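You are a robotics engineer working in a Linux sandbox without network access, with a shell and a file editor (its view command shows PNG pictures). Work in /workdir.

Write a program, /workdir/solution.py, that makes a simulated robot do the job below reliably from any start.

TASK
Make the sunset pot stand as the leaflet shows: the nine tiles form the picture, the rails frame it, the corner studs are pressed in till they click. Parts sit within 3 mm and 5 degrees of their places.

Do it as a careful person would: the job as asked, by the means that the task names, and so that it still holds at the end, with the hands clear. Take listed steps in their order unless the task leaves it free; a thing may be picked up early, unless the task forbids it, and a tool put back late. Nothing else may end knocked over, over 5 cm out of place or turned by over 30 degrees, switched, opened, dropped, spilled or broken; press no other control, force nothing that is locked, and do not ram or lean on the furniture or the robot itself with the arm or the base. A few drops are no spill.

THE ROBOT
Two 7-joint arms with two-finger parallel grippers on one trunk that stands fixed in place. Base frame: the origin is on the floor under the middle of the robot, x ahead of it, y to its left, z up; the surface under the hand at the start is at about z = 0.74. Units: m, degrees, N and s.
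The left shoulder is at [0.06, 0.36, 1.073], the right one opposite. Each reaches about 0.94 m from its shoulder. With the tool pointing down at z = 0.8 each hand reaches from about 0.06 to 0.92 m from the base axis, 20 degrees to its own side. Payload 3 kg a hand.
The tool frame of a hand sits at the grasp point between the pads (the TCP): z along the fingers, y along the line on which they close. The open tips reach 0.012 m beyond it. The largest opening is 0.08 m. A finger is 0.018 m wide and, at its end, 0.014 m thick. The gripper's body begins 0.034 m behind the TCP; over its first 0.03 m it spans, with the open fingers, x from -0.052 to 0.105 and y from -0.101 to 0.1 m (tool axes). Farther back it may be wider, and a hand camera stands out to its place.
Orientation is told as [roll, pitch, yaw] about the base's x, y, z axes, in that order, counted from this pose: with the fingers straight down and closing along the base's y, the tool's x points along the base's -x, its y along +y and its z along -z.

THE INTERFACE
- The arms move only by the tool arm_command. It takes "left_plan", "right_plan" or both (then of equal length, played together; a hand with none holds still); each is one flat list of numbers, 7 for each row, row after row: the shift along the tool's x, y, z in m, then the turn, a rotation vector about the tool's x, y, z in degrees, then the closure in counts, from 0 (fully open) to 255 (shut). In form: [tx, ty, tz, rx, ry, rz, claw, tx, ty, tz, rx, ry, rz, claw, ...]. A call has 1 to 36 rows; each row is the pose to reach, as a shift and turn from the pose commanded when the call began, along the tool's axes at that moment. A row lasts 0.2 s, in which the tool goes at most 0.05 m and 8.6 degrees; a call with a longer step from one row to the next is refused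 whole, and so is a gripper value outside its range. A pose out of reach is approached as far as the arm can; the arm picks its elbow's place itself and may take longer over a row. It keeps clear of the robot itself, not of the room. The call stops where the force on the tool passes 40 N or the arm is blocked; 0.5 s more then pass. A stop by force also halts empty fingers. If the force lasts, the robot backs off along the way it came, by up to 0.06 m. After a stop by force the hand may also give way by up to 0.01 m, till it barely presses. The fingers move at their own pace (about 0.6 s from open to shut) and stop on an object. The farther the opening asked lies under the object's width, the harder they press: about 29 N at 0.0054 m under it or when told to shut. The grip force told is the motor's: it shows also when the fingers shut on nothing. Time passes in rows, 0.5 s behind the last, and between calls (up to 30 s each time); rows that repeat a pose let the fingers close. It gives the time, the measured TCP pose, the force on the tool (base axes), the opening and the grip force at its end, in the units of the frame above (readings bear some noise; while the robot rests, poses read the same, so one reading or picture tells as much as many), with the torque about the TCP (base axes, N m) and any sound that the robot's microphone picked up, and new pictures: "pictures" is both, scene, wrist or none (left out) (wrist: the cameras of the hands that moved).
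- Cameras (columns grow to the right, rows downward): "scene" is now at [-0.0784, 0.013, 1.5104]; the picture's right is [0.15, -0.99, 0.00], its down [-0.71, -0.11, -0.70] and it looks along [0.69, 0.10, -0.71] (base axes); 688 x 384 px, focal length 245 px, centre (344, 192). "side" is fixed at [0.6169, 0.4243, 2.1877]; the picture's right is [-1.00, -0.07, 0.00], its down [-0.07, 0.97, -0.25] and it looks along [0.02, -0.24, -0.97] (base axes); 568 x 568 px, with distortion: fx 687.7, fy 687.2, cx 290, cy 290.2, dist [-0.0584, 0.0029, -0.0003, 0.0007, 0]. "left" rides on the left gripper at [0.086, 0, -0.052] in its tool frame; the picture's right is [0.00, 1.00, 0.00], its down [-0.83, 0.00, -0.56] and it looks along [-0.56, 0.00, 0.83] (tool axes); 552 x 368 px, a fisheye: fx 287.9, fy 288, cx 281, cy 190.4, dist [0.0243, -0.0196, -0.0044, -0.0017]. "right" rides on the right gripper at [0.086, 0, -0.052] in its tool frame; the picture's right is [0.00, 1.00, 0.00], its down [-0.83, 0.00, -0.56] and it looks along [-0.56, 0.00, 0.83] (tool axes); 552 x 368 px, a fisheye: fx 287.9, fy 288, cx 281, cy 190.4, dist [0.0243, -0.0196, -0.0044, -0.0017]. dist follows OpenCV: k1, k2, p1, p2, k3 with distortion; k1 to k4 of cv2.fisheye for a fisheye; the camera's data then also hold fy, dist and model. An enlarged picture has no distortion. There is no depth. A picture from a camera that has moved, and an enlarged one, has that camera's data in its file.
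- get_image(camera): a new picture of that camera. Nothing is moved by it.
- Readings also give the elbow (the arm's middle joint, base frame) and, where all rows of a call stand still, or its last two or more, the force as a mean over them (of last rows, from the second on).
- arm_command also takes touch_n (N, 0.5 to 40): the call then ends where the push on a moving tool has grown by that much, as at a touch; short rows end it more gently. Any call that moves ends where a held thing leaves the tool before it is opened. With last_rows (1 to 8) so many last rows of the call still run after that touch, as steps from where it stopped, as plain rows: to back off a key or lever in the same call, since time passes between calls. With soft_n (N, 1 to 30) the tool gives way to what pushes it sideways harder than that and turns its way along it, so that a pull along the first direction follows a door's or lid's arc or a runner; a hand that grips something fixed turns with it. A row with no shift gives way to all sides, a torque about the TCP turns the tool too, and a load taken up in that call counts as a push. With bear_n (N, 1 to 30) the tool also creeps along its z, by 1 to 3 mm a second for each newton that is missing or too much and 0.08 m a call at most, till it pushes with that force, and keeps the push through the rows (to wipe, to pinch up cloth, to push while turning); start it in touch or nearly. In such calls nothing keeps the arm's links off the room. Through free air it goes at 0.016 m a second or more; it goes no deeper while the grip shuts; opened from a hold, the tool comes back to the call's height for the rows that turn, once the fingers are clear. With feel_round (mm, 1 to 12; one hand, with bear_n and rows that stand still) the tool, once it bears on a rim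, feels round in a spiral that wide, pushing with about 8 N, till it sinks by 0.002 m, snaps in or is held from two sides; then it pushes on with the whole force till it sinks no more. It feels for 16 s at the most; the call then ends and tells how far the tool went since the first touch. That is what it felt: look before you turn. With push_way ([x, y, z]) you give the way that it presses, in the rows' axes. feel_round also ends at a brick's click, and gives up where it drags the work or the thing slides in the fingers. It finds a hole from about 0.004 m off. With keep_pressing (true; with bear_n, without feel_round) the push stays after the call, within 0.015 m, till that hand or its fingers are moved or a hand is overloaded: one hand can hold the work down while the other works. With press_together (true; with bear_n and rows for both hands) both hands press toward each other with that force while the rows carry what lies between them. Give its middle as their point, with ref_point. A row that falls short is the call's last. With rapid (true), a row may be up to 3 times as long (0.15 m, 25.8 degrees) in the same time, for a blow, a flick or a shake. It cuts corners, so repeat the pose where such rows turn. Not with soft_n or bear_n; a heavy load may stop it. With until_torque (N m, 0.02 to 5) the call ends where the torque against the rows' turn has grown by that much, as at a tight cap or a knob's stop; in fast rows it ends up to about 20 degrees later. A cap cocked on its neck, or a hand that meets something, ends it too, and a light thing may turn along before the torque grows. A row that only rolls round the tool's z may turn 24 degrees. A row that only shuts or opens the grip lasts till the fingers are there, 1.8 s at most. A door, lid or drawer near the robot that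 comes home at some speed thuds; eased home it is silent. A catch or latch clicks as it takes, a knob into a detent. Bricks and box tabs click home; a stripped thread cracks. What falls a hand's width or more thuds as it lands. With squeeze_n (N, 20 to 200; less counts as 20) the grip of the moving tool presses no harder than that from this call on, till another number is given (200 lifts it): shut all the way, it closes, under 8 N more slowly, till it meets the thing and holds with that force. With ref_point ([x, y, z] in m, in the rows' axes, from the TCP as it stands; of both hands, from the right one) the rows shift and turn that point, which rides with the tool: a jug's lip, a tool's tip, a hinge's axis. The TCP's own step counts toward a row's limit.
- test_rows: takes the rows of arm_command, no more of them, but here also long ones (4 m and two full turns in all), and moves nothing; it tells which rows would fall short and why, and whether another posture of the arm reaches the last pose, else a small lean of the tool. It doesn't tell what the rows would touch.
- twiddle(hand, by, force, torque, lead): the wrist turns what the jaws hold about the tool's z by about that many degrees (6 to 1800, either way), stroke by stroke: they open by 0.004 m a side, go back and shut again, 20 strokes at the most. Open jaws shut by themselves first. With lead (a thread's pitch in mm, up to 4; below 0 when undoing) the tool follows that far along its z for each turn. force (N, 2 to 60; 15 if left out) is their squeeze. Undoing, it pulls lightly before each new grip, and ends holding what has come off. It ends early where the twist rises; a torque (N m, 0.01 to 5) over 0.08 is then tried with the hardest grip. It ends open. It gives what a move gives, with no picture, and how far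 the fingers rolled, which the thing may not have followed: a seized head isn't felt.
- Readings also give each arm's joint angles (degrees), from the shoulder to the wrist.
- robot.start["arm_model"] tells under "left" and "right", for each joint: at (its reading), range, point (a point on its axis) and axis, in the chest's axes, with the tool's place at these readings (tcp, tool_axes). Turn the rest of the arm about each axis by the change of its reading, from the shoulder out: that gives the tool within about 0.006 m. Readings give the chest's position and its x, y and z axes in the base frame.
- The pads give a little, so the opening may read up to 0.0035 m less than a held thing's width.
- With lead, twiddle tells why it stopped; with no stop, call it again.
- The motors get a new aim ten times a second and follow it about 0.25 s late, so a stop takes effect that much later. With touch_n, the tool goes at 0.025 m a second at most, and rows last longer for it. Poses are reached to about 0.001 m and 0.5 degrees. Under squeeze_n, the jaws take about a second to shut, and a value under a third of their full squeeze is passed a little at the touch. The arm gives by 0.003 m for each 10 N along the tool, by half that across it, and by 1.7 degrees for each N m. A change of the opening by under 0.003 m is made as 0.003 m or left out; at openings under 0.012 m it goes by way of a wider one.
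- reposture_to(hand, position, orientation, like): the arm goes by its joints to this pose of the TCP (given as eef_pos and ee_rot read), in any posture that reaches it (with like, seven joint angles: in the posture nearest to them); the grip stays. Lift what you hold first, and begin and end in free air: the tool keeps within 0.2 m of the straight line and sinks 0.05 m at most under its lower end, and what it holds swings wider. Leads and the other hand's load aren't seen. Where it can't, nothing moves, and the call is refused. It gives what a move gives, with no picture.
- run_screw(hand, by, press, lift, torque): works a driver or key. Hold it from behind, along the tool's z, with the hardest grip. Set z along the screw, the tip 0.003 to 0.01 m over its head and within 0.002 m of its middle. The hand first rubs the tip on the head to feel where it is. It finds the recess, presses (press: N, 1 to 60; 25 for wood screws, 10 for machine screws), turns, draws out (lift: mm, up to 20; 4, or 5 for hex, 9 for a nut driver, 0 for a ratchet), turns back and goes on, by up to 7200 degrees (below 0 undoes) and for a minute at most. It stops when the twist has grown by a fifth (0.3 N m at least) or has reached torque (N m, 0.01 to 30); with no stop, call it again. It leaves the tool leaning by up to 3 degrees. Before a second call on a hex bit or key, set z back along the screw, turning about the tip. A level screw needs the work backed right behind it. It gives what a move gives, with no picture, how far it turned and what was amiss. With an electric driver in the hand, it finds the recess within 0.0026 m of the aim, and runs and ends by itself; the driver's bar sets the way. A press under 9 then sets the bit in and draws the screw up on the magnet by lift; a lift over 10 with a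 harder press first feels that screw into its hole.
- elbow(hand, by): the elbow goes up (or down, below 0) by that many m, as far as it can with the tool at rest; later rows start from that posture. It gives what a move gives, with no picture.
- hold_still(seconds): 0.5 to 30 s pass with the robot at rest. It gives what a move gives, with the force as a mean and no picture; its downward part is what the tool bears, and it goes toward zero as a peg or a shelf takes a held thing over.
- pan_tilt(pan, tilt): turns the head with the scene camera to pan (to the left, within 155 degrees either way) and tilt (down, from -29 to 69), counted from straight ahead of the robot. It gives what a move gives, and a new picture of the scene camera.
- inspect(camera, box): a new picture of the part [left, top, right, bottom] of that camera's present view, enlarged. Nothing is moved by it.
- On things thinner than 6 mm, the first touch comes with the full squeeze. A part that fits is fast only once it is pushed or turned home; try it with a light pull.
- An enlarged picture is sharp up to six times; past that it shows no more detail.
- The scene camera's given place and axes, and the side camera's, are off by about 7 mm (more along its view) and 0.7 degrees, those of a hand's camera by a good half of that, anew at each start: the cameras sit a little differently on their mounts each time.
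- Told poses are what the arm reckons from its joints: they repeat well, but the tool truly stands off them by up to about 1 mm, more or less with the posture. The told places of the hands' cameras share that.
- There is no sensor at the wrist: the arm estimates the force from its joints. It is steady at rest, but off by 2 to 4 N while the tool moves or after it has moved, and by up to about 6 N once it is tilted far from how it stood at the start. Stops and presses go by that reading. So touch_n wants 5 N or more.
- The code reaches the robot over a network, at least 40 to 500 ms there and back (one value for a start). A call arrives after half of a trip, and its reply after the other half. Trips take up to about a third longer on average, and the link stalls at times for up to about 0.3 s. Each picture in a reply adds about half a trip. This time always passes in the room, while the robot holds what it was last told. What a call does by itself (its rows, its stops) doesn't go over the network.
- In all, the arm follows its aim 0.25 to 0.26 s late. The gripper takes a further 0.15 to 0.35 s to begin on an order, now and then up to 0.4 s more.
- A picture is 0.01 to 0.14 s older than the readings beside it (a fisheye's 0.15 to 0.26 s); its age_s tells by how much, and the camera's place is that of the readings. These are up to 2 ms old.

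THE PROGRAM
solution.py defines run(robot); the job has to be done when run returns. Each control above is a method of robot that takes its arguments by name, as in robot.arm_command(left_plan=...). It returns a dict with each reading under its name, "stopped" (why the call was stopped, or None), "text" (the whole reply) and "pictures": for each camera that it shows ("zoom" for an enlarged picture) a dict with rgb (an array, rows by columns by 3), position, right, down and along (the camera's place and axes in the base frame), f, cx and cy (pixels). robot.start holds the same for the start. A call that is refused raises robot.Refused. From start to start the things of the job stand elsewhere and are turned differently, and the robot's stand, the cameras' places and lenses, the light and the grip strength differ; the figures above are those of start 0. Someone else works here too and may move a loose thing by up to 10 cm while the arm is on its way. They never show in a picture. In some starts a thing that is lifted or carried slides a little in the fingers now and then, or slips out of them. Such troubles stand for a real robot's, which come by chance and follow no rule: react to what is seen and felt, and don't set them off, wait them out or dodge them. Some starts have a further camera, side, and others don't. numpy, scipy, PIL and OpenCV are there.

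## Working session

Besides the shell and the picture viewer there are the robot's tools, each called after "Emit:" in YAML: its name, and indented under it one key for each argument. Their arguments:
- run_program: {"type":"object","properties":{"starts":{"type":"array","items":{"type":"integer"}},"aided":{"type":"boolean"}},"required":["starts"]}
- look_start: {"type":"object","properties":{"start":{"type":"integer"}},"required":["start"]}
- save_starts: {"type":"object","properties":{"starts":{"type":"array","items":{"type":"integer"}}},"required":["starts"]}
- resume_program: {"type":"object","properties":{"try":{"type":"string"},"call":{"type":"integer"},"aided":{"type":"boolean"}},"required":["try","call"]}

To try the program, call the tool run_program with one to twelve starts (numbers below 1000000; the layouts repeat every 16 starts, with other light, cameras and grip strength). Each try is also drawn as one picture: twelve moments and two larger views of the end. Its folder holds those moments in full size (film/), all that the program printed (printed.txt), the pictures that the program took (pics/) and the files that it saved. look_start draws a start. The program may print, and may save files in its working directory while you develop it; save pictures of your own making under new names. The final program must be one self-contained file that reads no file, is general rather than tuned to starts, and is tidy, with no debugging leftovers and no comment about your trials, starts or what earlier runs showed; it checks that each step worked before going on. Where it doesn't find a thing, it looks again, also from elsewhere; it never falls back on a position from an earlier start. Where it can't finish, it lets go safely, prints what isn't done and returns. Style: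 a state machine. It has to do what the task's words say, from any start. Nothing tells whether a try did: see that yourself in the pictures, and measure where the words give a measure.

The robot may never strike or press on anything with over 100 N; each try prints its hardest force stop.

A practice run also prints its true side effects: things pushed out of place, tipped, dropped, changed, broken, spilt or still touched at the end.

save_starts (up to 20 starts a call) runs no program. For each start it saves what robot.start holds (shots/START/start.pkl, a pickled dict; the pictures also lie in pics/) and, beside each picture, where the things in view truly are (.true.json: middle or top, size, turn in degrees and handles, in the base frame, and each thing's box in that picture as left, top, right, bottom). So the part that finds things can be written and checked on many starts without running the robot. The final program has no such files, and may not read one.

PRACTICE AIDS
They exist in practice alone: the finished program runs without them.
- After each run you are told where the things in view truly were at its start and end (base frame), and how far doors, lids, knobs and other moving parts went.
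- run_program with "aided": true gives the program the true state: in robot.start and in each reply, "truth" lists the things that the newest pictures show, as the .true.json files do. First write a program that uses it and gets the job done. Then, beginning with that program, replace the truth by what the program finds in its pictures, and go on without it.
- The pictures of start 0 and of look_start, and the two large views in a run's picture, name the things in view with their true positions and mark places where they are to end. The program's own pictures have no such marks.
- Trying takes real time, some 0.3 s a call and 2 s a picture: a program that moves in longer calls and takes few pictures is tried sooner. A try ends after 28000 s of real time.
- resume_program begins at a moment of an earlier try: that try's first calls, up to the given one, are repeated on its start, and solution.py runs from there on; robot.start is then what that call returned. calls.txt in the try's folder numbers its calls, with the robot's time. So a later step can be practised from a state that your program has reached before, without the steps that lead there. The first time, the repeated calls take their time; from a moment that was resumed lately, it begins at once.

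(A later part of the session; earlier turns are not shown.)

View /workdir/v/m.png

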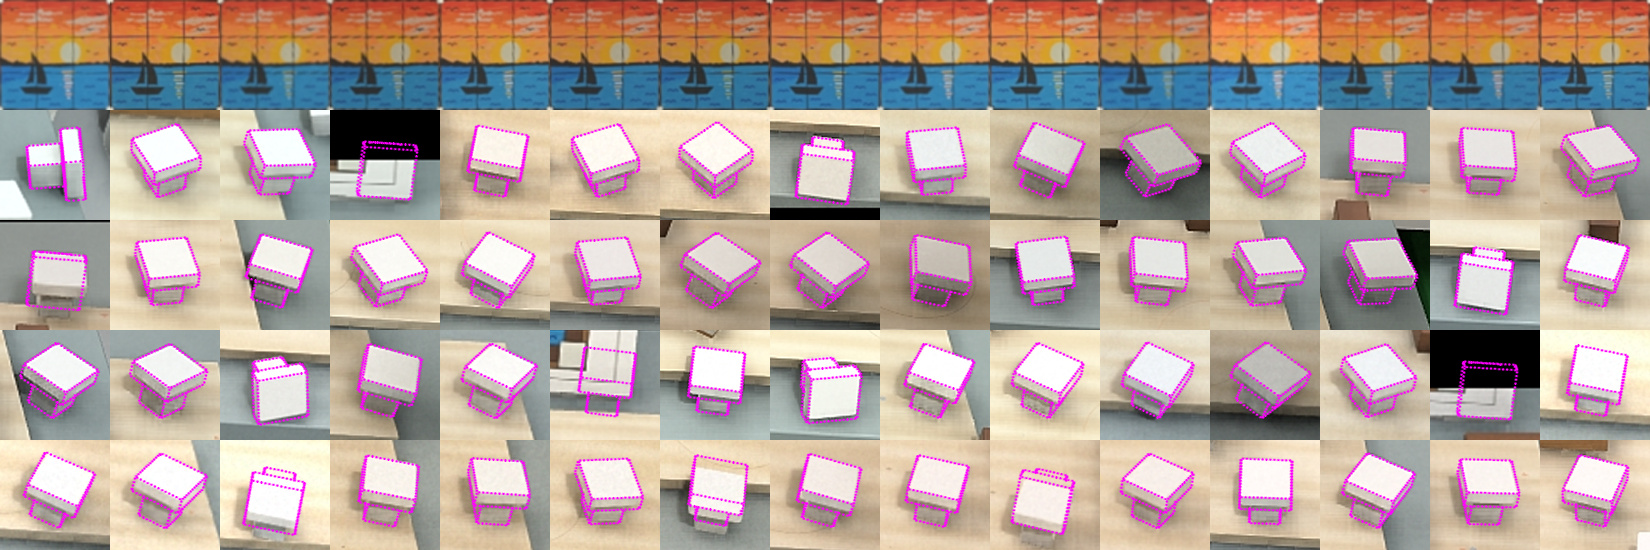

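```bash
cd /workdir && ls && wc -l src/*.py && cat src/10_geometry.py
```

```text
cal0.py
cal1.py
cal2.py
cal3.py
dev.py
e1.py
e2.py
e3.py
e4.py
fing.pkl
head.py
lib0.py
lib1.py
mont.py
pics
runs
shots
solution.py
src
start0
tfind.py
truth.py
v
  138 src/10_geometry.py
  165 src/20_fitting.py
   75 src/30_kit.py
  212 src/40_finding.py
  161 src/50_bench.py
  751 total

# --------------------------------------------------------------------------
# Rigid poses (4 x 4 matrices) and boxes
# --------------------------------------------------------------------------

def rigid(shift=(0, 0, 0), turn=(0, 0, 0)):
    """The pose with this origin, turned by a rotation vector in degrees."""
    pose = np.eye(4)
    pose[:3, :3] = cv2.Rodrigues(np.radians(np.asarray(turn, float)))[0]
    pose[:3, 3] = shift
    return pose


def level(x, y, z, yaw=0.0):
    return rigid((x, y, z), (0, 0, yaw))


def from_axes(origin, x, y, z):
    u, _, vt = np.linalg.svd(np.array([x, y, z], float).T)
    pose = rigid(origin)
    pose[:3, :3] = u @ vt
    return pose


def inverse(pose):
    out = np.eye(4)
    out[:3, :3] = pose[:3, :3].T
    out[:3, 3] = -pose[:3, :3].T @ pose[:3, 3]
    return out


def to_world(pose, points):
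    return np.asarray(points, float) @ pose[:3, :3].T + pose[:3, 3]


def to_local(pose, points):
    return (np.asarray(points, float) - pose[:3, 3]) @ pose[:3, :3]


def shifted(pose, shift):
    out = pose.copy()
    out[:3, 3] += shift
    return out


def raised(pose, height):
    return shifted(pose, (0, 0, height))


def nudged(pose, shift, turn):
    """The pose shifted, and turned about its own origin, in world axes."""
    out = shifted(pose, shift)
    out[:3, :3] = rigid(turn=turn)[:3, :3] @ pose[:3, :3]
    return out


def turn_of(pose):
    return Rotation.from_matrix(pose[:3, :3]).as_rotvec(degrees=True)


def yaw_of(pose):
    return np.degrees(np.arctan2(pose[1, 0], pose[0, 0]))


def tilt_of(pose):
    return np.degrees(np.arccos(np.clip(pose[2, 2], -1, 1)))


def wrap(angle, period=360.0):
    return (angle + period / 2) % period - period / 2


def unit(vector):
    return vector / (norm(vector, axis=-1, keepdims=True) + 1e-12)


def apart(a, b):
    """Distance and angle between two poses."""
    return norm(a[:3, 3] - b[:3, 3]), norm(turn_of(inverse(a) @ b))


def between(a, b, share):
    pose = a @ rigid(turn=share * turn_of(inverse(a) @ b))
    pose[:3, 3] = a[:3, 3] + share * (b[:3, 3] - a[:3, 3])
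    return pose


class Box:
    def __init__(self, pose, half):
        self.pose, self.half = pose, np.asarray(half, float)

    @staticmethod
    def spanning(x, y, z):
        low, high = np.sort([x, y, z]).T
        return Box(rigid((low + high) / 2), (high - low) / 2)

    def at(self, pose):
        return Box(pose @ self.pose, self.half)

    def grown(self, by):
        return Box(self.pose, self.half + by)

    def corners(self):
        return to_world(self.pose, np.array(list(product((-1, 1), repeat=3))) * self.half)

    def edges(self):
        corners = self.corners()
        return [(corners[i], corners[i | bit]) for i in range(8) for bit in (1, 2, 4) if not i & bit]

    def surface(self, spacing):
        """Points spread over the faces."""
        ticks = [np.linspace(-1, 1, int(np.ceil(2 * h / spacing)) + 1) for h in self.half]
        grid = np.array(list(product(*ticks)))
        return to_world(self.pose, grid[abs(grid).max(1) == 1] * self.half)

    def distance(self, points):
        """Signed distance of points from the box."""
        out = abs(to_local(self.pose, points)) - self.half
        return norm(np.maximum(out, 0), axis=-1) + np.minimum(out.max(-1), 0)

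    def hides(self, eye, points):
        """Which of the points lie in or behind the box, seen from the eye."""
        start = to_local(self.pose, eye)
        ray = to_local(self.pose, points) - start + 1e-12
        a, b = (-self.half - start) / ray, (self.half - start) / ray
        enter, leave = np.minimum(a, b).max(-1), np.maximum(a, b).min(-1)
        return (enter < leave) & (enter < 1) & (leave > 0)


def hidden(boxes, eye, points):
    out = np.zeros(len(points), bool)
    for box in boxes:
        out |= box.hides(eye, points)
    return out


def clearance(boxes, points):
    return min((box.distance(points).min() for box in boxes), default=1.0)
```

```bash
cd /workdir && cat src/20_fitting.py src/30_kit.py
```

```text
# --------------------------------------------------------------------------
# Fitting known shapes to the edges in enlarged pictures
# --------------------------------------------------------------------------

class Shape:
    """A solid made of boxes, with sample points along its edges."""

    def __init__(self, boxes, spacing, edges=None):
        self.boxes = boxes
        points, directions = [], []
        for a, b in edges or [edge for box in boxes for edge in box.edges()]:
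            count = max(2, round(norm(b - a) / spacing))
            points += [a + (k + 0.5) / count * (b - a) for k in range(count)]
            directions += [unit(b - a)] * count
        self.points, self.directions = np.array(points), np.array(directions)
        self.corners = np.vstack([box.corners() for box in boxes])

    def at(self, pose):
        return [box.at(pose) for box in self.boxes]

    @cached_property
    def skin(self):
        return np.vstack([box.surface(0.007) for box in self.boxes])


class View:
    """A picture without distortion, its camera's pose, and what blocks its sight."""

    def __init__(self, picture, mount=np.eye(4), blockers=()):
        self.rgb = picture["rgb"]
        self.image = cv2.GaussianBlur(self.rgb.astype(np.float32), (0, 0), 0.7)
        self.told = from_axes(*(picture[key] for key in ("position", "right", "down", "along")))
        self.pose = self.told @ mount
        self.f = picture["f"]
        self.centre = np.array([picture["cx"], picture["cy"]]) - 0.5
        self.size = np.array(self.rgb.shape[1::-1])
        self.blockers = list(blockers)

    @property
    def eye(self):
        return self.pose[:3, 3]

    def project(self, points):
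        local = to_local(self.pose, points)
        return local[..., :2] / np.maximum(local[..., 2:], 1e-4) * self.f + self.centre

    def on_level(self, pixels, z):
        """Where the rays through these pixels meet the height z."""
        flat = (np.asarray(pixels, float) - self.centre) / self.f
        rays = np.concatenate([flat, np.ones_like(flat[..., :1])], -1) @ self.pose[:3, :3].T
        return self.eye + rays * (z - self.eye[2]) / rays[..., 2:]

    def holds(self, pixels, margin=4):
        return ((pixels > margin) & (pixels < self.size - 1 - margin)).all(-1)

    def sample(self, pixels, image=None):
        pixels = np.asarray(pixels, np.float32)
        return cv2.remap(self.image if image is None else image, pixels[..., 0], pixels[..., 1],
                         cv2.INTER_LINEAR, borderMode=cv2.BORDER_REPLICATE)


def freedom(xy=0.0, yaw=0.0, z=0.0, tilt=0.0):
    """How far a pose may be off (m, degrees): one row of shift and turn per direction."""
    rows = np.diag([xy, xy, z, tilt, tilt, yaw])
    return rows[rows.any(1)]


class EdgeScan:
    """The contrast across the visible edges of a shape in one view, by pixel offset."""
    STEP = 0.5

    def __init__(self, view, shape, pose, free, others, reach=None):
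        points = to_world(pose, shape.points)
        blockers = [box.grown(-0.0004) for box in shape.at(pose)] + list(others) + view.blockers
        seen = view.holds(view.project(points)) & ~hidden(blockers, view.eye, points)
        self.count = seen.sum()
        if not self.count:
            return
        points = points[seen]
        self.pixels = view.project(points)
        along = unit(view.project(points + 1e-4 * shape.directions[seen] @ pose[:3, :3].T) - self.pixels)
        across = along[:, ::-1] * (1, -1)
        moves = free[:, None, :3] + np.cross(np.radians(free[:, None, 3:]), points - pose[:3, 3])
        self.slope = ((view.project(points + 0.01 * moves) - self.pixels) * across).sum(-1).T / 0.01
        reach = reach or min(np.ceil(3 * norm(self.slope, axis=1).max()) + 3, 150)
        offsets = np.arange(-reach - self.STEP, reach + 1.5 * self.STEP, self.STEP)
        line = self.pixels[:, None] + offsets[:, None] * across[:, None]
        strips = [view.sample(line + k * along[:, None]) for k in (-2.4, -1.2, 0, 1.2, 2.4)]
        colour = np.mean(strips, 0)
        self.offsets = offsets[1:-1]
        self.contrast = norm(colour[:, 2:] - colour[:, :-2], axis=2)
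        self.askew = norm(strips[-1] + strips[-2] - strips[0] - strips[1], axis=2)[:, 1:-1] / 7.2
        low = np.roll(self.contrast, 1, 1), np.roll(self.contrast, -1, 1)
        crest = (self.contrast >= low[0]) & (self.contrast > low[1])
        crest[:, [0, -1]] = False
        strength = np.maximum(self.contrast - 1.5 * self.askew - 1.0, 0)
        self.merit = crest * strength / (strength + 8)
        bend = np.minimum(low[0] - 2 * self.contrast + low[1], -1e-6)
        self.crests = self.offsets + 0.5 * self.STEP * (low[0] - low[1]) / bend

    def nearest(self, width):
        """Offset and merit of the best crest near each sample."""
        best = (self.merit * np.exp(-0.5 * (self.offsets / width) ** 2)).argmax(1)
        rows = np.arange(self.count)
        return np.clip(self.crests[rows, best], -99, 99), self.merit[rows, best]

    def support(self, steps, width):
        """The summed merit that the edges would meet after each of these steps."""
        spread = width / self.STEP
        field = np.zeros_like(self.merit)
        for k in range(-int(2 * spread), int(2 * spread) + 1):
            np.maximum(field, np.roll(self.merit, k, 1) * np.float32(np.exp(-0.5 * (k / spread) ** 2)), out=field)
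        field[:, [0, -1]] = 0
        index = np.rint((steps @ self.slope.T - self.offsets[0]) / self.STEP).astype(int)
        return field[np.arange(self.count), np.clip(index, 0, len(self.offsets) - 1)].sum(1)


@dataclass
class Fit:
    pose: np.ndarray
    share: float = 0.0   # of the visible edge samples, those that lie on an edge of the picture
    merit: float = 0.0   # the same, weighted by the edges' contrast
    count: int = 0       # visible edge samples


def scan_views(views, *arguments):
    return [scan for scan in (EdgeScan(view, *arguments) for view in views) if scan.count]


def search_step(scans, size):
    """The step within the freedom that lays most edges on contrast, by a narrowing random search."""
    random = np.random.default_rng(0)
    steps = np.vstack([np.zeros(size), random.normal(size=(2500, size))])
    scale = np.maximum(np.sqrt(np.mean(np.vstack([scan.slope for scan in scans]) ** 2, 0)), 1e-6)
    width = np.clip(0.25 * scale.max(), 1.5, 6)
    for width in np.geomspace(width, 0.8, 6):
        score = sum(scan.support(steps, width) for scan in scans) * (1 - 0.008 * (steps ** 2).sum(1))
        best = steps[np.argsort(-score)[:30]]
        jitter = random.normal(size=(900, size)) * np.minimum(0.6 * width / scale, 0.5)
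        steps = np.vstack([best, np.repeat(best, 30, 0) + jitter])
    return best[0]


def fit_shape(views, shape, pose, free, others=(), search=True):
    """The pose near the given one at which the shape's edges meet those in the views."""
    gone = np.zeros(len(free))
    for width in [None] * search + [2.0, 1.5, 1.0, 1.0]:
        scans = scan_views(views, shape, pose, free, others, width and 2 * width + 1)
        if sum(scan.count for scan in scans) < 10:
            return Fit(pose)
        if width is None:
            step = search_step(scans, len(free))
        else:
            offset, merit = np.hstack([scan.nearest(width) for scan in scans])
            slope = np.vstack([scan.slope for scan in scans])
            step = np.zeros(len(free))
            for _ in range(4):
                weight = 2 * merit / (1 + ((offset - slope @ step) / (0.6 * width)) ** 2)
                step = np.linalg.solve(slope.T * weight @ slope + np.eye(len(free)), slope.T * weight @ offset - gone)
        gone += step
        pose = nudged(pose, *np.split(step @ free, 2))
    met = abs(offset - slope @ step) < 1.0
    return Fit(pose, np.mean(met & (merit > 0.2)), np.mean(met * merit), len(met))


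# --------------------------------------------------------------------------
# The kit and the hand, in metres
# --------------------------------------------------------------------------

def block(half_x, half_y, low, high):
    return Box.spanning((-half_x, half_x), (-half_y, half_y), (low, high))


def square_edges(half, z):
    corners = [np.array([a * half, b * half, z]) for a, b in ((1, 1), (-1, 1), (-1, -1), (1, -1))]
    return list(zip(corners, corners[1:] + corners[:1]))


def quarter_turns(axis):
    return [rigid(turn=90.0 * k * np.array(axis)) for k in range(4)]


# The base has its origin on the bed that takes the tiles; a groove and a rim run round the bed.
BASE_HALF, RIM_INNER, BED_HALF = 0.103, 0.0965, 0.0795
GROOVE_DEPTH, GROOVE_MIDDLE = 0.004, 0.088
BASE_THICK, BASE_HEIGHT = 0.012, 0.014
BASE = Shape(
    [block(BASE_HALF, BASE_HALF, -BASE_THICK, -GROOVE_DEPTH), block(BED_HALF, BED_HALF, -BASE_THICK, 0)]
    + [Box.spanning((RIM_INNER, BASE_HALF), (-BASE_HALF, BASE_HALF), (-BASE_THICK, 0)).at(turn)
       for turn in quarter_turns((0, 0, 1))],
    0.008,
    square_edges(BASE_HALF, 0) + square_edges(RIM_INNER, 0) + square_edges(BED_HALF, 0)
    + square_edges(BASE_HALF, -BASE_THICK) + square_edges(RIM_INNER, -GROOVE_DEPTH)
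    + square_edges(BED_HALF, -GROOVE_DEPTH))

TABLE_Z, BOARD_THICK = 0.74, 0.010
LEAFLET_LEAN = 25.0
BOARD_HALF = np.array([0.16, 0.40])
BOARD = Shape([block(*BOARD_HALF, -BOARD_THICK, 0)], 0.012)

# Parts have their origin in the middle. A tile's x points to the picture's top, its y to the left.
TILE_HALF, TILE_THICK, TILE_PITCH = 0.026, 0.010, 0.053
RAIL_HALF, RAIL_HALF_LENGTH = 0.008, 0.0785
CAP_HALF, CAP_THICK, STEM_HALF, STUD_HEIGHT = 0.013, 0.009, 0.0078, 0.0255
STUD_LEAN = 72.0   # tilt of a stud that lies on its side
TILE = Shape([block(TILE_HALF, TILE_HALF, -TILE_THICK / 2, TILE_THICK / 2)], 0.003)
RAIL = Shape([block(RAIL_HALF_LENGTH, RAIL_HALF, -RAIL_HALF, RAIL_HALF)], 0.003)
STUD = Shape([block(CAP_HALF, CAP_HALF, STUD_HEIGHT / 2 - CAP_THICK, STUD_HEIGHT / 2),
              block(STEM_HALF, STEM_HALF, -STUD_HEIGHT / 2, STUD_HEIGHT / 2 - CAP_THICK)], 0.002)


@dataclass(eq=False)
class Kind:
    name: str
    shape: Shape
    count: int
    alike: list   # the turns that leave such a part looking the same


TILES = Kind("tile", TILE, 9, [np.eye(4)])
RAILS = Kind("rail", RAIL, 4, [end @ roll for end in quarter_turns((0, 0, 1))[::2] for roll in quarter_turns((1, 0, 0))])
STUDS = Kind("stud", STUD, 4, quarter_turns((0, 0, 1)))


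@dataclass(eq=False)
class Part:
    kind: Kind
    pose: np.ndarray
    face: int = None   # for a tile, its place in the picture, row by row
    quality: float = 0.0

    @property
    def boxes(self):
        return self.kind.shape.at(self.pose)

    @property
    def middle(self):
        return self.pose[:3, 3]
```

```bash
cd /workdir && cat src/40_finding.py src/50_bench.py
```

```text
# --------------------------------------------------------------------------
# Finding the things in pictures
# --------------------------------------------------------------------------

class TopView:
    """A view redrawn as seen from straight above, for things at the height z."""

    def __init__(self, view, z, x_range, y_range, cell):
        x, y = np.meshgrid(np.arange(*x_range, cell), np.arange(*y_range, cell), indexing="ij")
        self.cell, self.points = cell, np.dstack([x, y, np.full_like(x, z)])
        pixels = view.project(self.points)
        self.seen = view.holds(pixels, 1)
        self.seen &= ~hidden(view.blockers, view.eye, self.points.reshape(-1, 3)).reshape(x.shape)
        blur = 0.3 * cell * view.f / norm(self.points.mean((0, 1)) - view.eye)
        self.colour = view.sample(pixels, cv2.GaussianBlur(view.image, (0, 0), max(blur, 0.3))) + 1

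    def inside(self, pose, half):
        return (abs(to_local(pose, self.points)[..., :2]) < half).all(-1)

    def tint(self, board):
        """Brightness, redness and blueness, all as logarithms against the board's own colour."""
        own = self.colour[self.inside(board, BOARD_HALF) & self.seen]
        pale = own[(own[:, 2] > 0.65 * own[:, 0]) & (own[:, 2] < own[:, 0])]
        red, green, blue = np.log(self.colour / (np.median(pale, 0) if len(pale) > 50 else (225, 210, 180))).T
        return green.T, (red - green).T, (blue - green).T

    def stamp(self, half_length, half_width, yaw=0.0):
        """A filter that averages over a turned rectangle."""
        reach = int(np.hypot(half_length, half_width) / self.cell) + 1
        x, y = np.mgrid[-reach:reach + 1, -reach:reach + 1] * self.cell
        local = abs(to_local(level(0, 0, 0, yaw), np.dstack([x, y, 0 * x])))
        kernel = ((local[..., 0] < half_length) & (local[..., 1] < half_width)).astype(np.float32)
        return kernel / kernel.sum()


def peaks(score, least, radius, most):
    score, found = score.astype(np.float32), []
    while len(found) < most and score.max() > least:
        row, column = np.unravel_index(score.argmax(), score.shape)
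        found.append((row, column))
        score = cv2.circle(np.ascontiguousarray(score), (int(column), int(row)), int(radius), least, -1)
    return found


def outlines(mask):
    found = cv2.findContours(mask.astype(np.uint8), cv2.RETR_EXTERNAL, cv2.CHAIN_APPROX_NONE)[0]
    return sorted(found, key=cv2.contourArea, reverse=True)


def opened(mask, size):
    kernel = cv2.getStructuringElement(cv2.MORPH_ELLIPSE, (size, size))
    return cv2.morphologyEx(mask.astype(np.uint8), cv2.MORPH_OPEN, kernel)


def four_corners(outline):
    """Top left, top right, bottom right and bottom left corner of a four-sided outline."""
    points = outline[:, 0].astype(float)
    rough = [points[np.argmax(points @ way)] for way in ((-1, -1), (1, -1), (1, 1), (-1, 1))]
    sides = []
    for a, b in zip(rough, rough[1:] + rough[:1]):
        outward = unit(b - a)[::-1] * (1, -1)
        near = points[norm(points - (a + b) / 2, axis=1) < 0.33 * norm(b - a)].astype(np.float32)
        dx, dy, x, y = cv2.fitLine(near, cv2.DIST_HUBER, 0, 0.01, 0.01).ravel()
        x, y = (x, y) + 0.5 * outward
        sides.append(np.cross((x, y, 1), (x + dx, y + dy, 1)))
    corners = np.array([np.cross(sides[k - 1], sides[k]) for k in range(4)])
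    return corners[:, :2] / corners[:, 2:]


def spot_empty_base(view):
    """A rough pose of the bare base: the one large square of warm wood colour."""
    z = TABLE_Z + BOARD_THICK + BASE_HEIGHT
    top = TopView(view, z, (0.5, 1.0), (-0.6, 0.7), 0.002)
    red, green, blue = np.moveaxis(top.colour, -1, 0)
    wood = top.seen & (blue < 0.62 * red) & (green < 0.88 * red) & (green > 0.55 * red) & (blue < green)
    wood = cv2.morphologyEx(wood.astype(np.uint8), cv2.MORPH_CLOSE, np.ones((3, 3)))
    for outline in outlines(opened(wood, 41)):
        (column, row), size, angle = cv2.minAreaRect(outline)
        if all(abs(side * top.cell - 2 * BASE_HALF) < 0.04 for side in size):
            return level(*top.points[round(row), round(column)], wrap(-angle, 90))
    return None


def spot_table(view, board):
    """The table top round the board: the grey-green area, as a box."""
    top = TopView(view, TABLE_Z, (0.4, 1.1), (-0.8, 1.0), 0.004)
    light, red, blue = top.tint(board)
    green = (red < -0.1) & (red > -0.35) & (blue > 0.06) & (blue < 0.35) & (light > -0.8)
    area = outlines(opened(top.seen & green | top.inside(board, BOARD_HALF + 0.015), 5))[0][:, 0]
    rim = to_local(board, top.points[area[:, 1], area[:, 0]])
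    low, high = np.percentile(rim, (2, 98), axis=0)
    return Box.spanning((low[0], 0.5), (low[1], high[1]), (-BOARD_THICK - 0.04, -BOARD_THICK)).at(board)


class Leaflet:
    """Where the leaflet stands, and the nine tile faces in its view from above."""
    FACE = 24

    def __init__(self, wall, picture):
        self.wall = wall
        n = self.FACE
        self.faces = [picture[r * n:(r + 1) * n, c * n:(c + 1) * n] for r in range(3) for c in range(3)]

    @classmethod
    def read(cls, view):
        darkest, lightest = view.image.min(2), view.image.max(2)
        paper = np.percentile(darkest, 93)
        sheets = outlines(opened((darkest > 0.86 * paper) & (darkest > 0.86 * lightest), 3))
        if not sheets:
            return None
        sheet = cv2.fillConvexPoly(np.zeros(darkest.shape, np.uint8), cv2.convexHull(sheets[0]), 1)
        corners = four_corners(outlines(sheet)[0])
        drawings = [outline for outline in outlines(opened((sheet > 0) & (darkest < 0.6 * paper), 3))
                    if 0.02 < cv2.contourArea(outline) / sheet.sum() < 0.2]
        if len(drawings) < 3:
            return None
        last = min(drawings, key=lambda outline: norm(outline[:, 0].mean(0) - corners[2]))
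        size = 6 * cls.FACE
        frame = size * (0.5 + np.array([(-1, -1), (1, -1), (1, 1), (-1, 1)]) * BASE_HALF / BED_HALF / 2) - 0.5
        warp = cv2.getPerspectiveTransform(np.float32(four_corners(last)), np.float32(frame))
        picture = cv2.warpPerspective(view.image, warp, (size, size))
        picture = cv2.resize(picture, None, fx=0.5, fy=0.5, interpolation=cv2.INTER_AREA)
        if np.mean(picture.min(2) < 0.6 * picture.max(2)) < 0.5:
            return None
        right, left = view.on_level(corners[2:], TABLE_Z)
        foot = level(*(left + right) / 2, np.degrees(np.arctan2(*(left - right)[1::-1])) - 90)
        half = norm(left - right) / 2
        wall = Box.spanning((0, 0.1), (-half, half), (-0.01, 0.3)).at(foot @ rigid(turn=(0, LEAFLET_LEAN, 0)))
        return cls(wall, picture)

    def likeness(self, view, pose):
        """How well the tile at this pose matches each face (rows) at each quarter turn (columns)."""
        ticks = (0.5 - (np.arange(2 * self.FACE) + 0.5) / (2 * self.FACE)) * TILE_PITCH
        x, y = np.meshgrid(ticks, ticks, indexing="ij")
        points = to_world(pose, np.dstack([x, y, np.full_like(x, TILE_THICK / 2)]))
        pixels = view.project(points)
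        seen = view.holds(pixels, 0) & ~hidden(view.blockers, view.eye, points.reshape(-1, 3)).reshape(x.shape)
        seen = seen[::2, ::2][2:-2, 2:-2]
        if seen.mean() < 0.6:
            return np.zeros((9, 4))
        face = traits(cv2.resize(view.sample(pixels), None, fx=0.5, fy=0.5, interpolation=cv2.INTER_AREA), seen)
        return np.array([[face @ traits(np.rot90(drawn, k), seen) for k in range(4)] for drawn in self.faces])


def traits(face, seen):
    """A unit vector of a face's colours, of their layout and of its fine detail, whatever the light."""
    face = np.ascontiguousarray(face[2:-2, 2:-2])
    smooth = cv2.GaussianBlur(face, (0, 0), 0.7)
    detail = (smooth - cv2.GaussianBlur(face, (0, 0), 2.5))[seen]
    smooth = smooth[seen]
    kinds = smooth - smooth.mean(), smooth - smooth.mean(0), detail
    return unit(np.concatenate([unit(kind.ravel()) for kind in kinds]))


def spot_tiles(top, free, leaflet):
    """Rough poses of tiles: places where a disc looks like the middle of one of the faces."""
    radius = int(0.021 / top.cell)
    rows, columns = np.nonzero(np.hypot(*np.mgrid[-radius:radius + 1, -radius:radius + 1]) <= radius)
    offsets = (np.c_[rows, columns, 0 * rows] - (radius, radius, 0))[(rows + columns) % 2 == 0]
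    yaws = np.arange(0, 360, 10)
    patterns = []
    for face, yaw in product(leaflet.faces, yaws):
        at = np.float32((0.5 - to_local(level(0, 0, 0, yaw), offsets * top.cell) / TILE_PITCH) * len(face) - 0.5)
        patterns.append(cv2.remap(face, at[None, :, 1], at[None, :, 0], cv2.INTER_LINEAR)[0])

    def describe(discs):
        whole, layout = discs - discs.mean((1, 2), keepdims=True), discs - discs.mean(1, keepdims=True)
        return unit(np.hstack([unit(kind.reshape(len(discs), -1)) for kind in (whole, layout)]))

    vivid = cv2.blur(np.ptp(top.colour, axis=2) / top.colour.max(2), (radius, radius)) > 0.27
    usable = cv2.erode(np.uint8(top.seen), np.ones((2 * radius + 3,) * 2), borderValue=0) > 0
    rows, columns = np.nonzero(vivid & usable & free)
    score, best = np.zeros(top.seen.shape), np.zeros(top.seen.shape, int)
    patterns = describe(np.array(patterns)).T
    for start in range(0, len(rows), 2000):
        r, c = rows[start:start + 2000], columns[start:start + 2000]
        match = describe(top.colour[r[:, None] + offsets[:, 0], c[:, None] + offsets[:, 1]]) @ patterns
        score[r, c], best[r, c] = match.max(1), match.argmax(1)
    return [level(*top.points[at] - (0, 0, TILE_THICK / 2), yaws[best[at] % len(yaws)])
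            for at in peaks(score, 0.7, 0.04 / top.cell, 12)]


def spot_rails(top, free, board):
    """Rough poses of rails: bars of dark brown."""
    light, red, _ = top.tint(board)
    brown = (top.seen & free & (light < -0.5) & (red > 0.08) & (light + red < -0.3)).astype(np.float32)
    yaws, found = np.arange(0, 180, 4), []
    while len(found) < 5 and brown.sum() * top.cell ** 2 > 0.0012:
        cover = np.array([cv2.filter2D(brown, -1, top.stamp(RAIL_HALF_LENGTH + 0.004, RAIL_HALF + 0.002, yaw),
                                       borderType=cv2.BORDER_CONSTANT) for yaw in yaws])
        which, *at = np.unravel_index(cover.argmax(), cover.shape)
        if cover.max() < 0.55:
            break
        found.append(level(*top.points[tuple(at)], yaws[which]))
        brown[top.inside(found[-1], (RAIL_HALF_LENGTH + 0.01, RAIL_HALF + 0.01))] = 0
    return found


def whiteness(top, board):
    """From 0 to 1: as colourless as a stud, and lighter than the table."""
    light, red, blue = top.tint(board)
    return (np.clip((blue - 0.04) / 0.04, 0, 1) * np.clip((0.3 - blue) / 0.05, 0, 1) * (red < 0.05)
            * np.clip((light + 0.2 + 4 * np.minimum(red + 0.085, 0.06)) / 0.1, 0, 1) * top.seen)


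def spot_studs(top, free, board):
    """Rough places of studs: small white spots."""
    white = whiteness(top, board).astype(np.float32)
    inner, outer = (cv2.filter2D(white, -1, top.stamp(half, half)) for half in (0.012, 0.035))
    return [top.points[at] for at in peaks((inner - outer) * free, 0.25, 0.026 / top.cell, 8)]


# --------------------------------------------------------------------------
# What lies where on the bench
# --------------------------------------------------------------------------

def resting(shape, pose, z):
    """The pose moved up or down till the shape stands on the height z."""
    return raised(pose, z - to_world(pose, shape.corners)[:, 2].min())


def along_sight(view, pose, z):
    """The pose moved along its line of sight till its middle is at the height z."""
    ray = pose[:3, 3] - view.eye
    return shifted(pose, ray * (z - pose[2, 3]) / ray[2])


class Bench:
    def __init__(self, table, board, leaflet, base):
        self.table, self.board, self.leaflet, self.base = table, board, leaflet, base
        self.loose = []
        self.built = {}   # place -> the part there, posed in the base's frame

    @property
    def board_z(self):
        return self.board[2, 3]

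    def built_parts(self):
        return [replace(part, pose=self.base @ part.pose) for part in self.built.values()]

    def ground(self):
        return [self.table, self.leaflet.wall] + BOARD.at(self.board)

    def stand(self):
        return BASE.at(self.base) + [box for part in self.built_parts() for box in part.boxes]

    def solids(self, without=None):
        return self.ground() + self.stand() + [box for part in self.loose if part is not without for box in part.boxes]

    def screens(self, without=None):
        """The solids, made a little smaller, so that they hide only what is surely behind them."""
        return [box.grown(-0.001) for box in self.solids(without)]

    def level_at(self, point):
        """The height of the ground or the stand at this place."""
        heights = np.arange(self.board_z + 0.04, self.board_z - BOARD_THICK, -0.0005)
        column = np.c_[np.tile(point[:2], (len(heights), 1)), heights - 1e-4]
        solid = np.min([box.distance(column) for box in self.ground() + self.stand()], 0) < 0
        return heights[solid.argmax()] if solid.any() else self.board_z - BOARD_THICK

    def settled(self, view, shape, pose):
        """The pose moved along its line of sight to where the shape touches its support."""
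        supports = self.ground() + self.stand()
        for z in np.arange(pose[2, 3] + 0.012, pose[2, 3] - 0.015, -0.0005):
            moved = along_sight(view, pose, z)
            if clearance(supports, to_world(moved, shape.skin)) < 0.0002:
                return moved
        return pose

    def fit_lying(self, view, shape, rough, yaw, tilt):
        """A tile or a rail near a rough pose, lying flat or leaning on an edge."""
        others = [box.grown(-0.004) for box in self.ground() + self.stand()]
        height = -shape.corners[:, 2].min()
        fits = []
        for z in {round(self.level_at(along_sight(view, rough, z)[:3, 3]), 4)
                  for z in self.board_z + height + np.array([-BOARD_THICK, 0, BASE_HEIGHT, BASE_HEIGHT + TILE_THICK])}:
            flat = fit_shape([view], shape, along_sight(view, rough, z + height), freedom(0.003, yaw), others)
            sunk = clearance(self.ground() + self.stand(), to_world(flat.pose, shape.skin))
            if -0.0025 < sunk < 0.001:
                fits.append(flat)
        if max((fit.share for fit in fits), default=0) < 0.85:
            for lean in [(0, 0, 0)] + [to_world(turn, (tilt, 0, 0)) for turn in quarter_turns((0, 0, 1))]:
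                start = nudged(rough, (0, 0, 0), lean)
                leaning = fit_shape([view], shape, start, freedom(0.003, yaw, 0.001, 0.35 * tilt), others)
                fits.append(replace(leaning, merit=0.9 * leaning.merit))
        best = max(fits, key=lambda fit: fit.merit)
        if tilt_of(best.pose) > 0.01:
            best = fit_shape([view], shape, self.settled(view, shape, best.pose),
                             freedom(0.002, 2, 0.0003, 2), others, search=False)
        return best

    def tile_near(self, view, rough):
        fit = self.fit_lying(view, TILE, rough, 6, 13)
        likeness = self.leaflet.likeness(view, fit.pose)
        second, first = np.sort(likeness.ravel())[-2:]
        if fit.share < 0.5 or first < 0.55 or first - second < 0.04:
            return None
        face, turns = np.unravel_index(likeness.argmax(), likeness.shape)
        return Part(TILES, fit.pose @ level(0, 0, 0, 90 * turns), int(face), first + fit.merit)

    def rail_near(self, view, rough):
        fit = self.fit_lying(view, RAIL, rough, 2, 5)
        return Part(RAILS, fit.pose, quality=fit.merit) if fit.share > 0.6 else None

    def stud_near(self, view, top, spot):
        """The stud at a white spot: on its stem, on its side or on its cap."""
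        white = whiteness(top, self.board) * (norm(top.points - spot, axis=2) < 0.03)
        others = [box.grown(-0.002) for box in self.ground() + self.stand()]

        def overlap(pose):
            outline = np.zeros(white.shape, np.uint8)
            for box in STUD.at(pose):
                cells = (view.on_level(view.project(box.corners()), spot[2]) - top.points[0, 0]) / top.cell
                cv2.fillConvexPoly(outline, cv2.convexHull(np.int32(np.rint(cells[:, 1::-1]))), 1)
            return (outline * white).sum() / max(np.maximum(outline * top.seen, white).sum(), 1)

        def attempt(tilt, yaw, spread):
            pose = level(*spot, yaw) @ rigid(turn=(0, tilt, 0))
            stands = []
            for z in self.board_z + np.array([0, -BOARD_THICK, BASE_HEIGHT + TILE_THICK]):
                moved = along_sight(view, pose, resting(STUD, pose, z)[2, 3])
                if any(abs(self.level_at(moved[:3, 3] + off) - z) < 0.003
                       for off in ((0.007, 0.007, 0), (-0.007, -0.007, 0), (0.007, -0.007, 0), (-0.007, 0.007, 0))):
                    fit = fit_shape([view], STUD, moved, freedom(0.004, spread), others)
                    sunk = clearance(self.ground() + self.stand(), to_world(fit.pose, STUD.skin))
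                    borne = self.level_at(fit.pose[:3, 3]) > z - 0.003
                    stands.append(Part(STUDS, fit.pose, quality=fit.share + 0.5 * overlap(fit.pose)
                                       - 0.15 * (sunk < -0.002 or not borne)))
            return stands

        found = attempt(0, 0, 14) + attempt(0, 45, 14)
        if max((part.quality for part in found), default=0) < 1.15:
            found += [part for yaw in range(0, 360, 30) for part in attempt(STUD_LEAN, yaw, 10)]
            found += attempt(180, 0, 14) + attempt(180, 45, 14)
        return max((part for part in found if part.quality > 0.8), key=lambda part: part.quality, default=None)

    def find_parts(self, views, kinds):
        """The loose parts that these views show, the best sighting of each."""
        found = []
        low, high = self.table.corners().min(0), self.table.corners().max(0)
        for view in views:
            top = TopView(view, self.board_z + TILE_THICK, (low[0] - 0.04, min(high[0], 1.03)),
                          (low[1] - 0.04, min(high[1] + 0.04, 0.8)), 0.002)
            flat = top.points.reshape(-1, 3)
            known = [self.leaflet.wall.grown(0.004)] + [box for part in self.built_parts() for box in part.boxes]
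            free = (self.table.distance(top.points) < 0.03) & ~hidden(known, view.eye, flat).reshape(top.seen.shape)
            for kind in kinds:
                if kind is TILES:
                    parts = [self.tile_near(view, rough) for rough in spot_tiles(top, free, self.leaflet)]
                elif kind is RAILS:
                    parts = [self.rail_near(view, rough) for rough in spot_rails(top, free, self.board)]
                else:
                    parts = [self.stud_near(view, top, spot) for spot in spot_studs(top, free, self.board)]
                for part in filter(None, parts):
                    corners = view.project(to_world(part.pose, kind.shape.corners))
                    part.quality -= 0.5 * (not view.holds(corners).all())
                    free &= ~top.inside(part.pose, kind.shape.corners.max(0)[:2] + 0.003)
                    found.append(part)
        return distinct(found)


def distinct(parts):
    """One sighting for each part, and no more parts than the kit has."""
    kept = []
    for part in sorted(parts, key=lambda part: -part.quality):
        peers = [other for other in kept if other.kind is part.kind]
        twice = any(clearance(other.boxes, part.middle[None]) < 0.004 or (part.face, other.face) == (other.face,) * 2
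                    and part.kind is TILES for other in peers)
        if not twice and len(peers) < part.kind.count:
            kept.append(part)
    return kept
```

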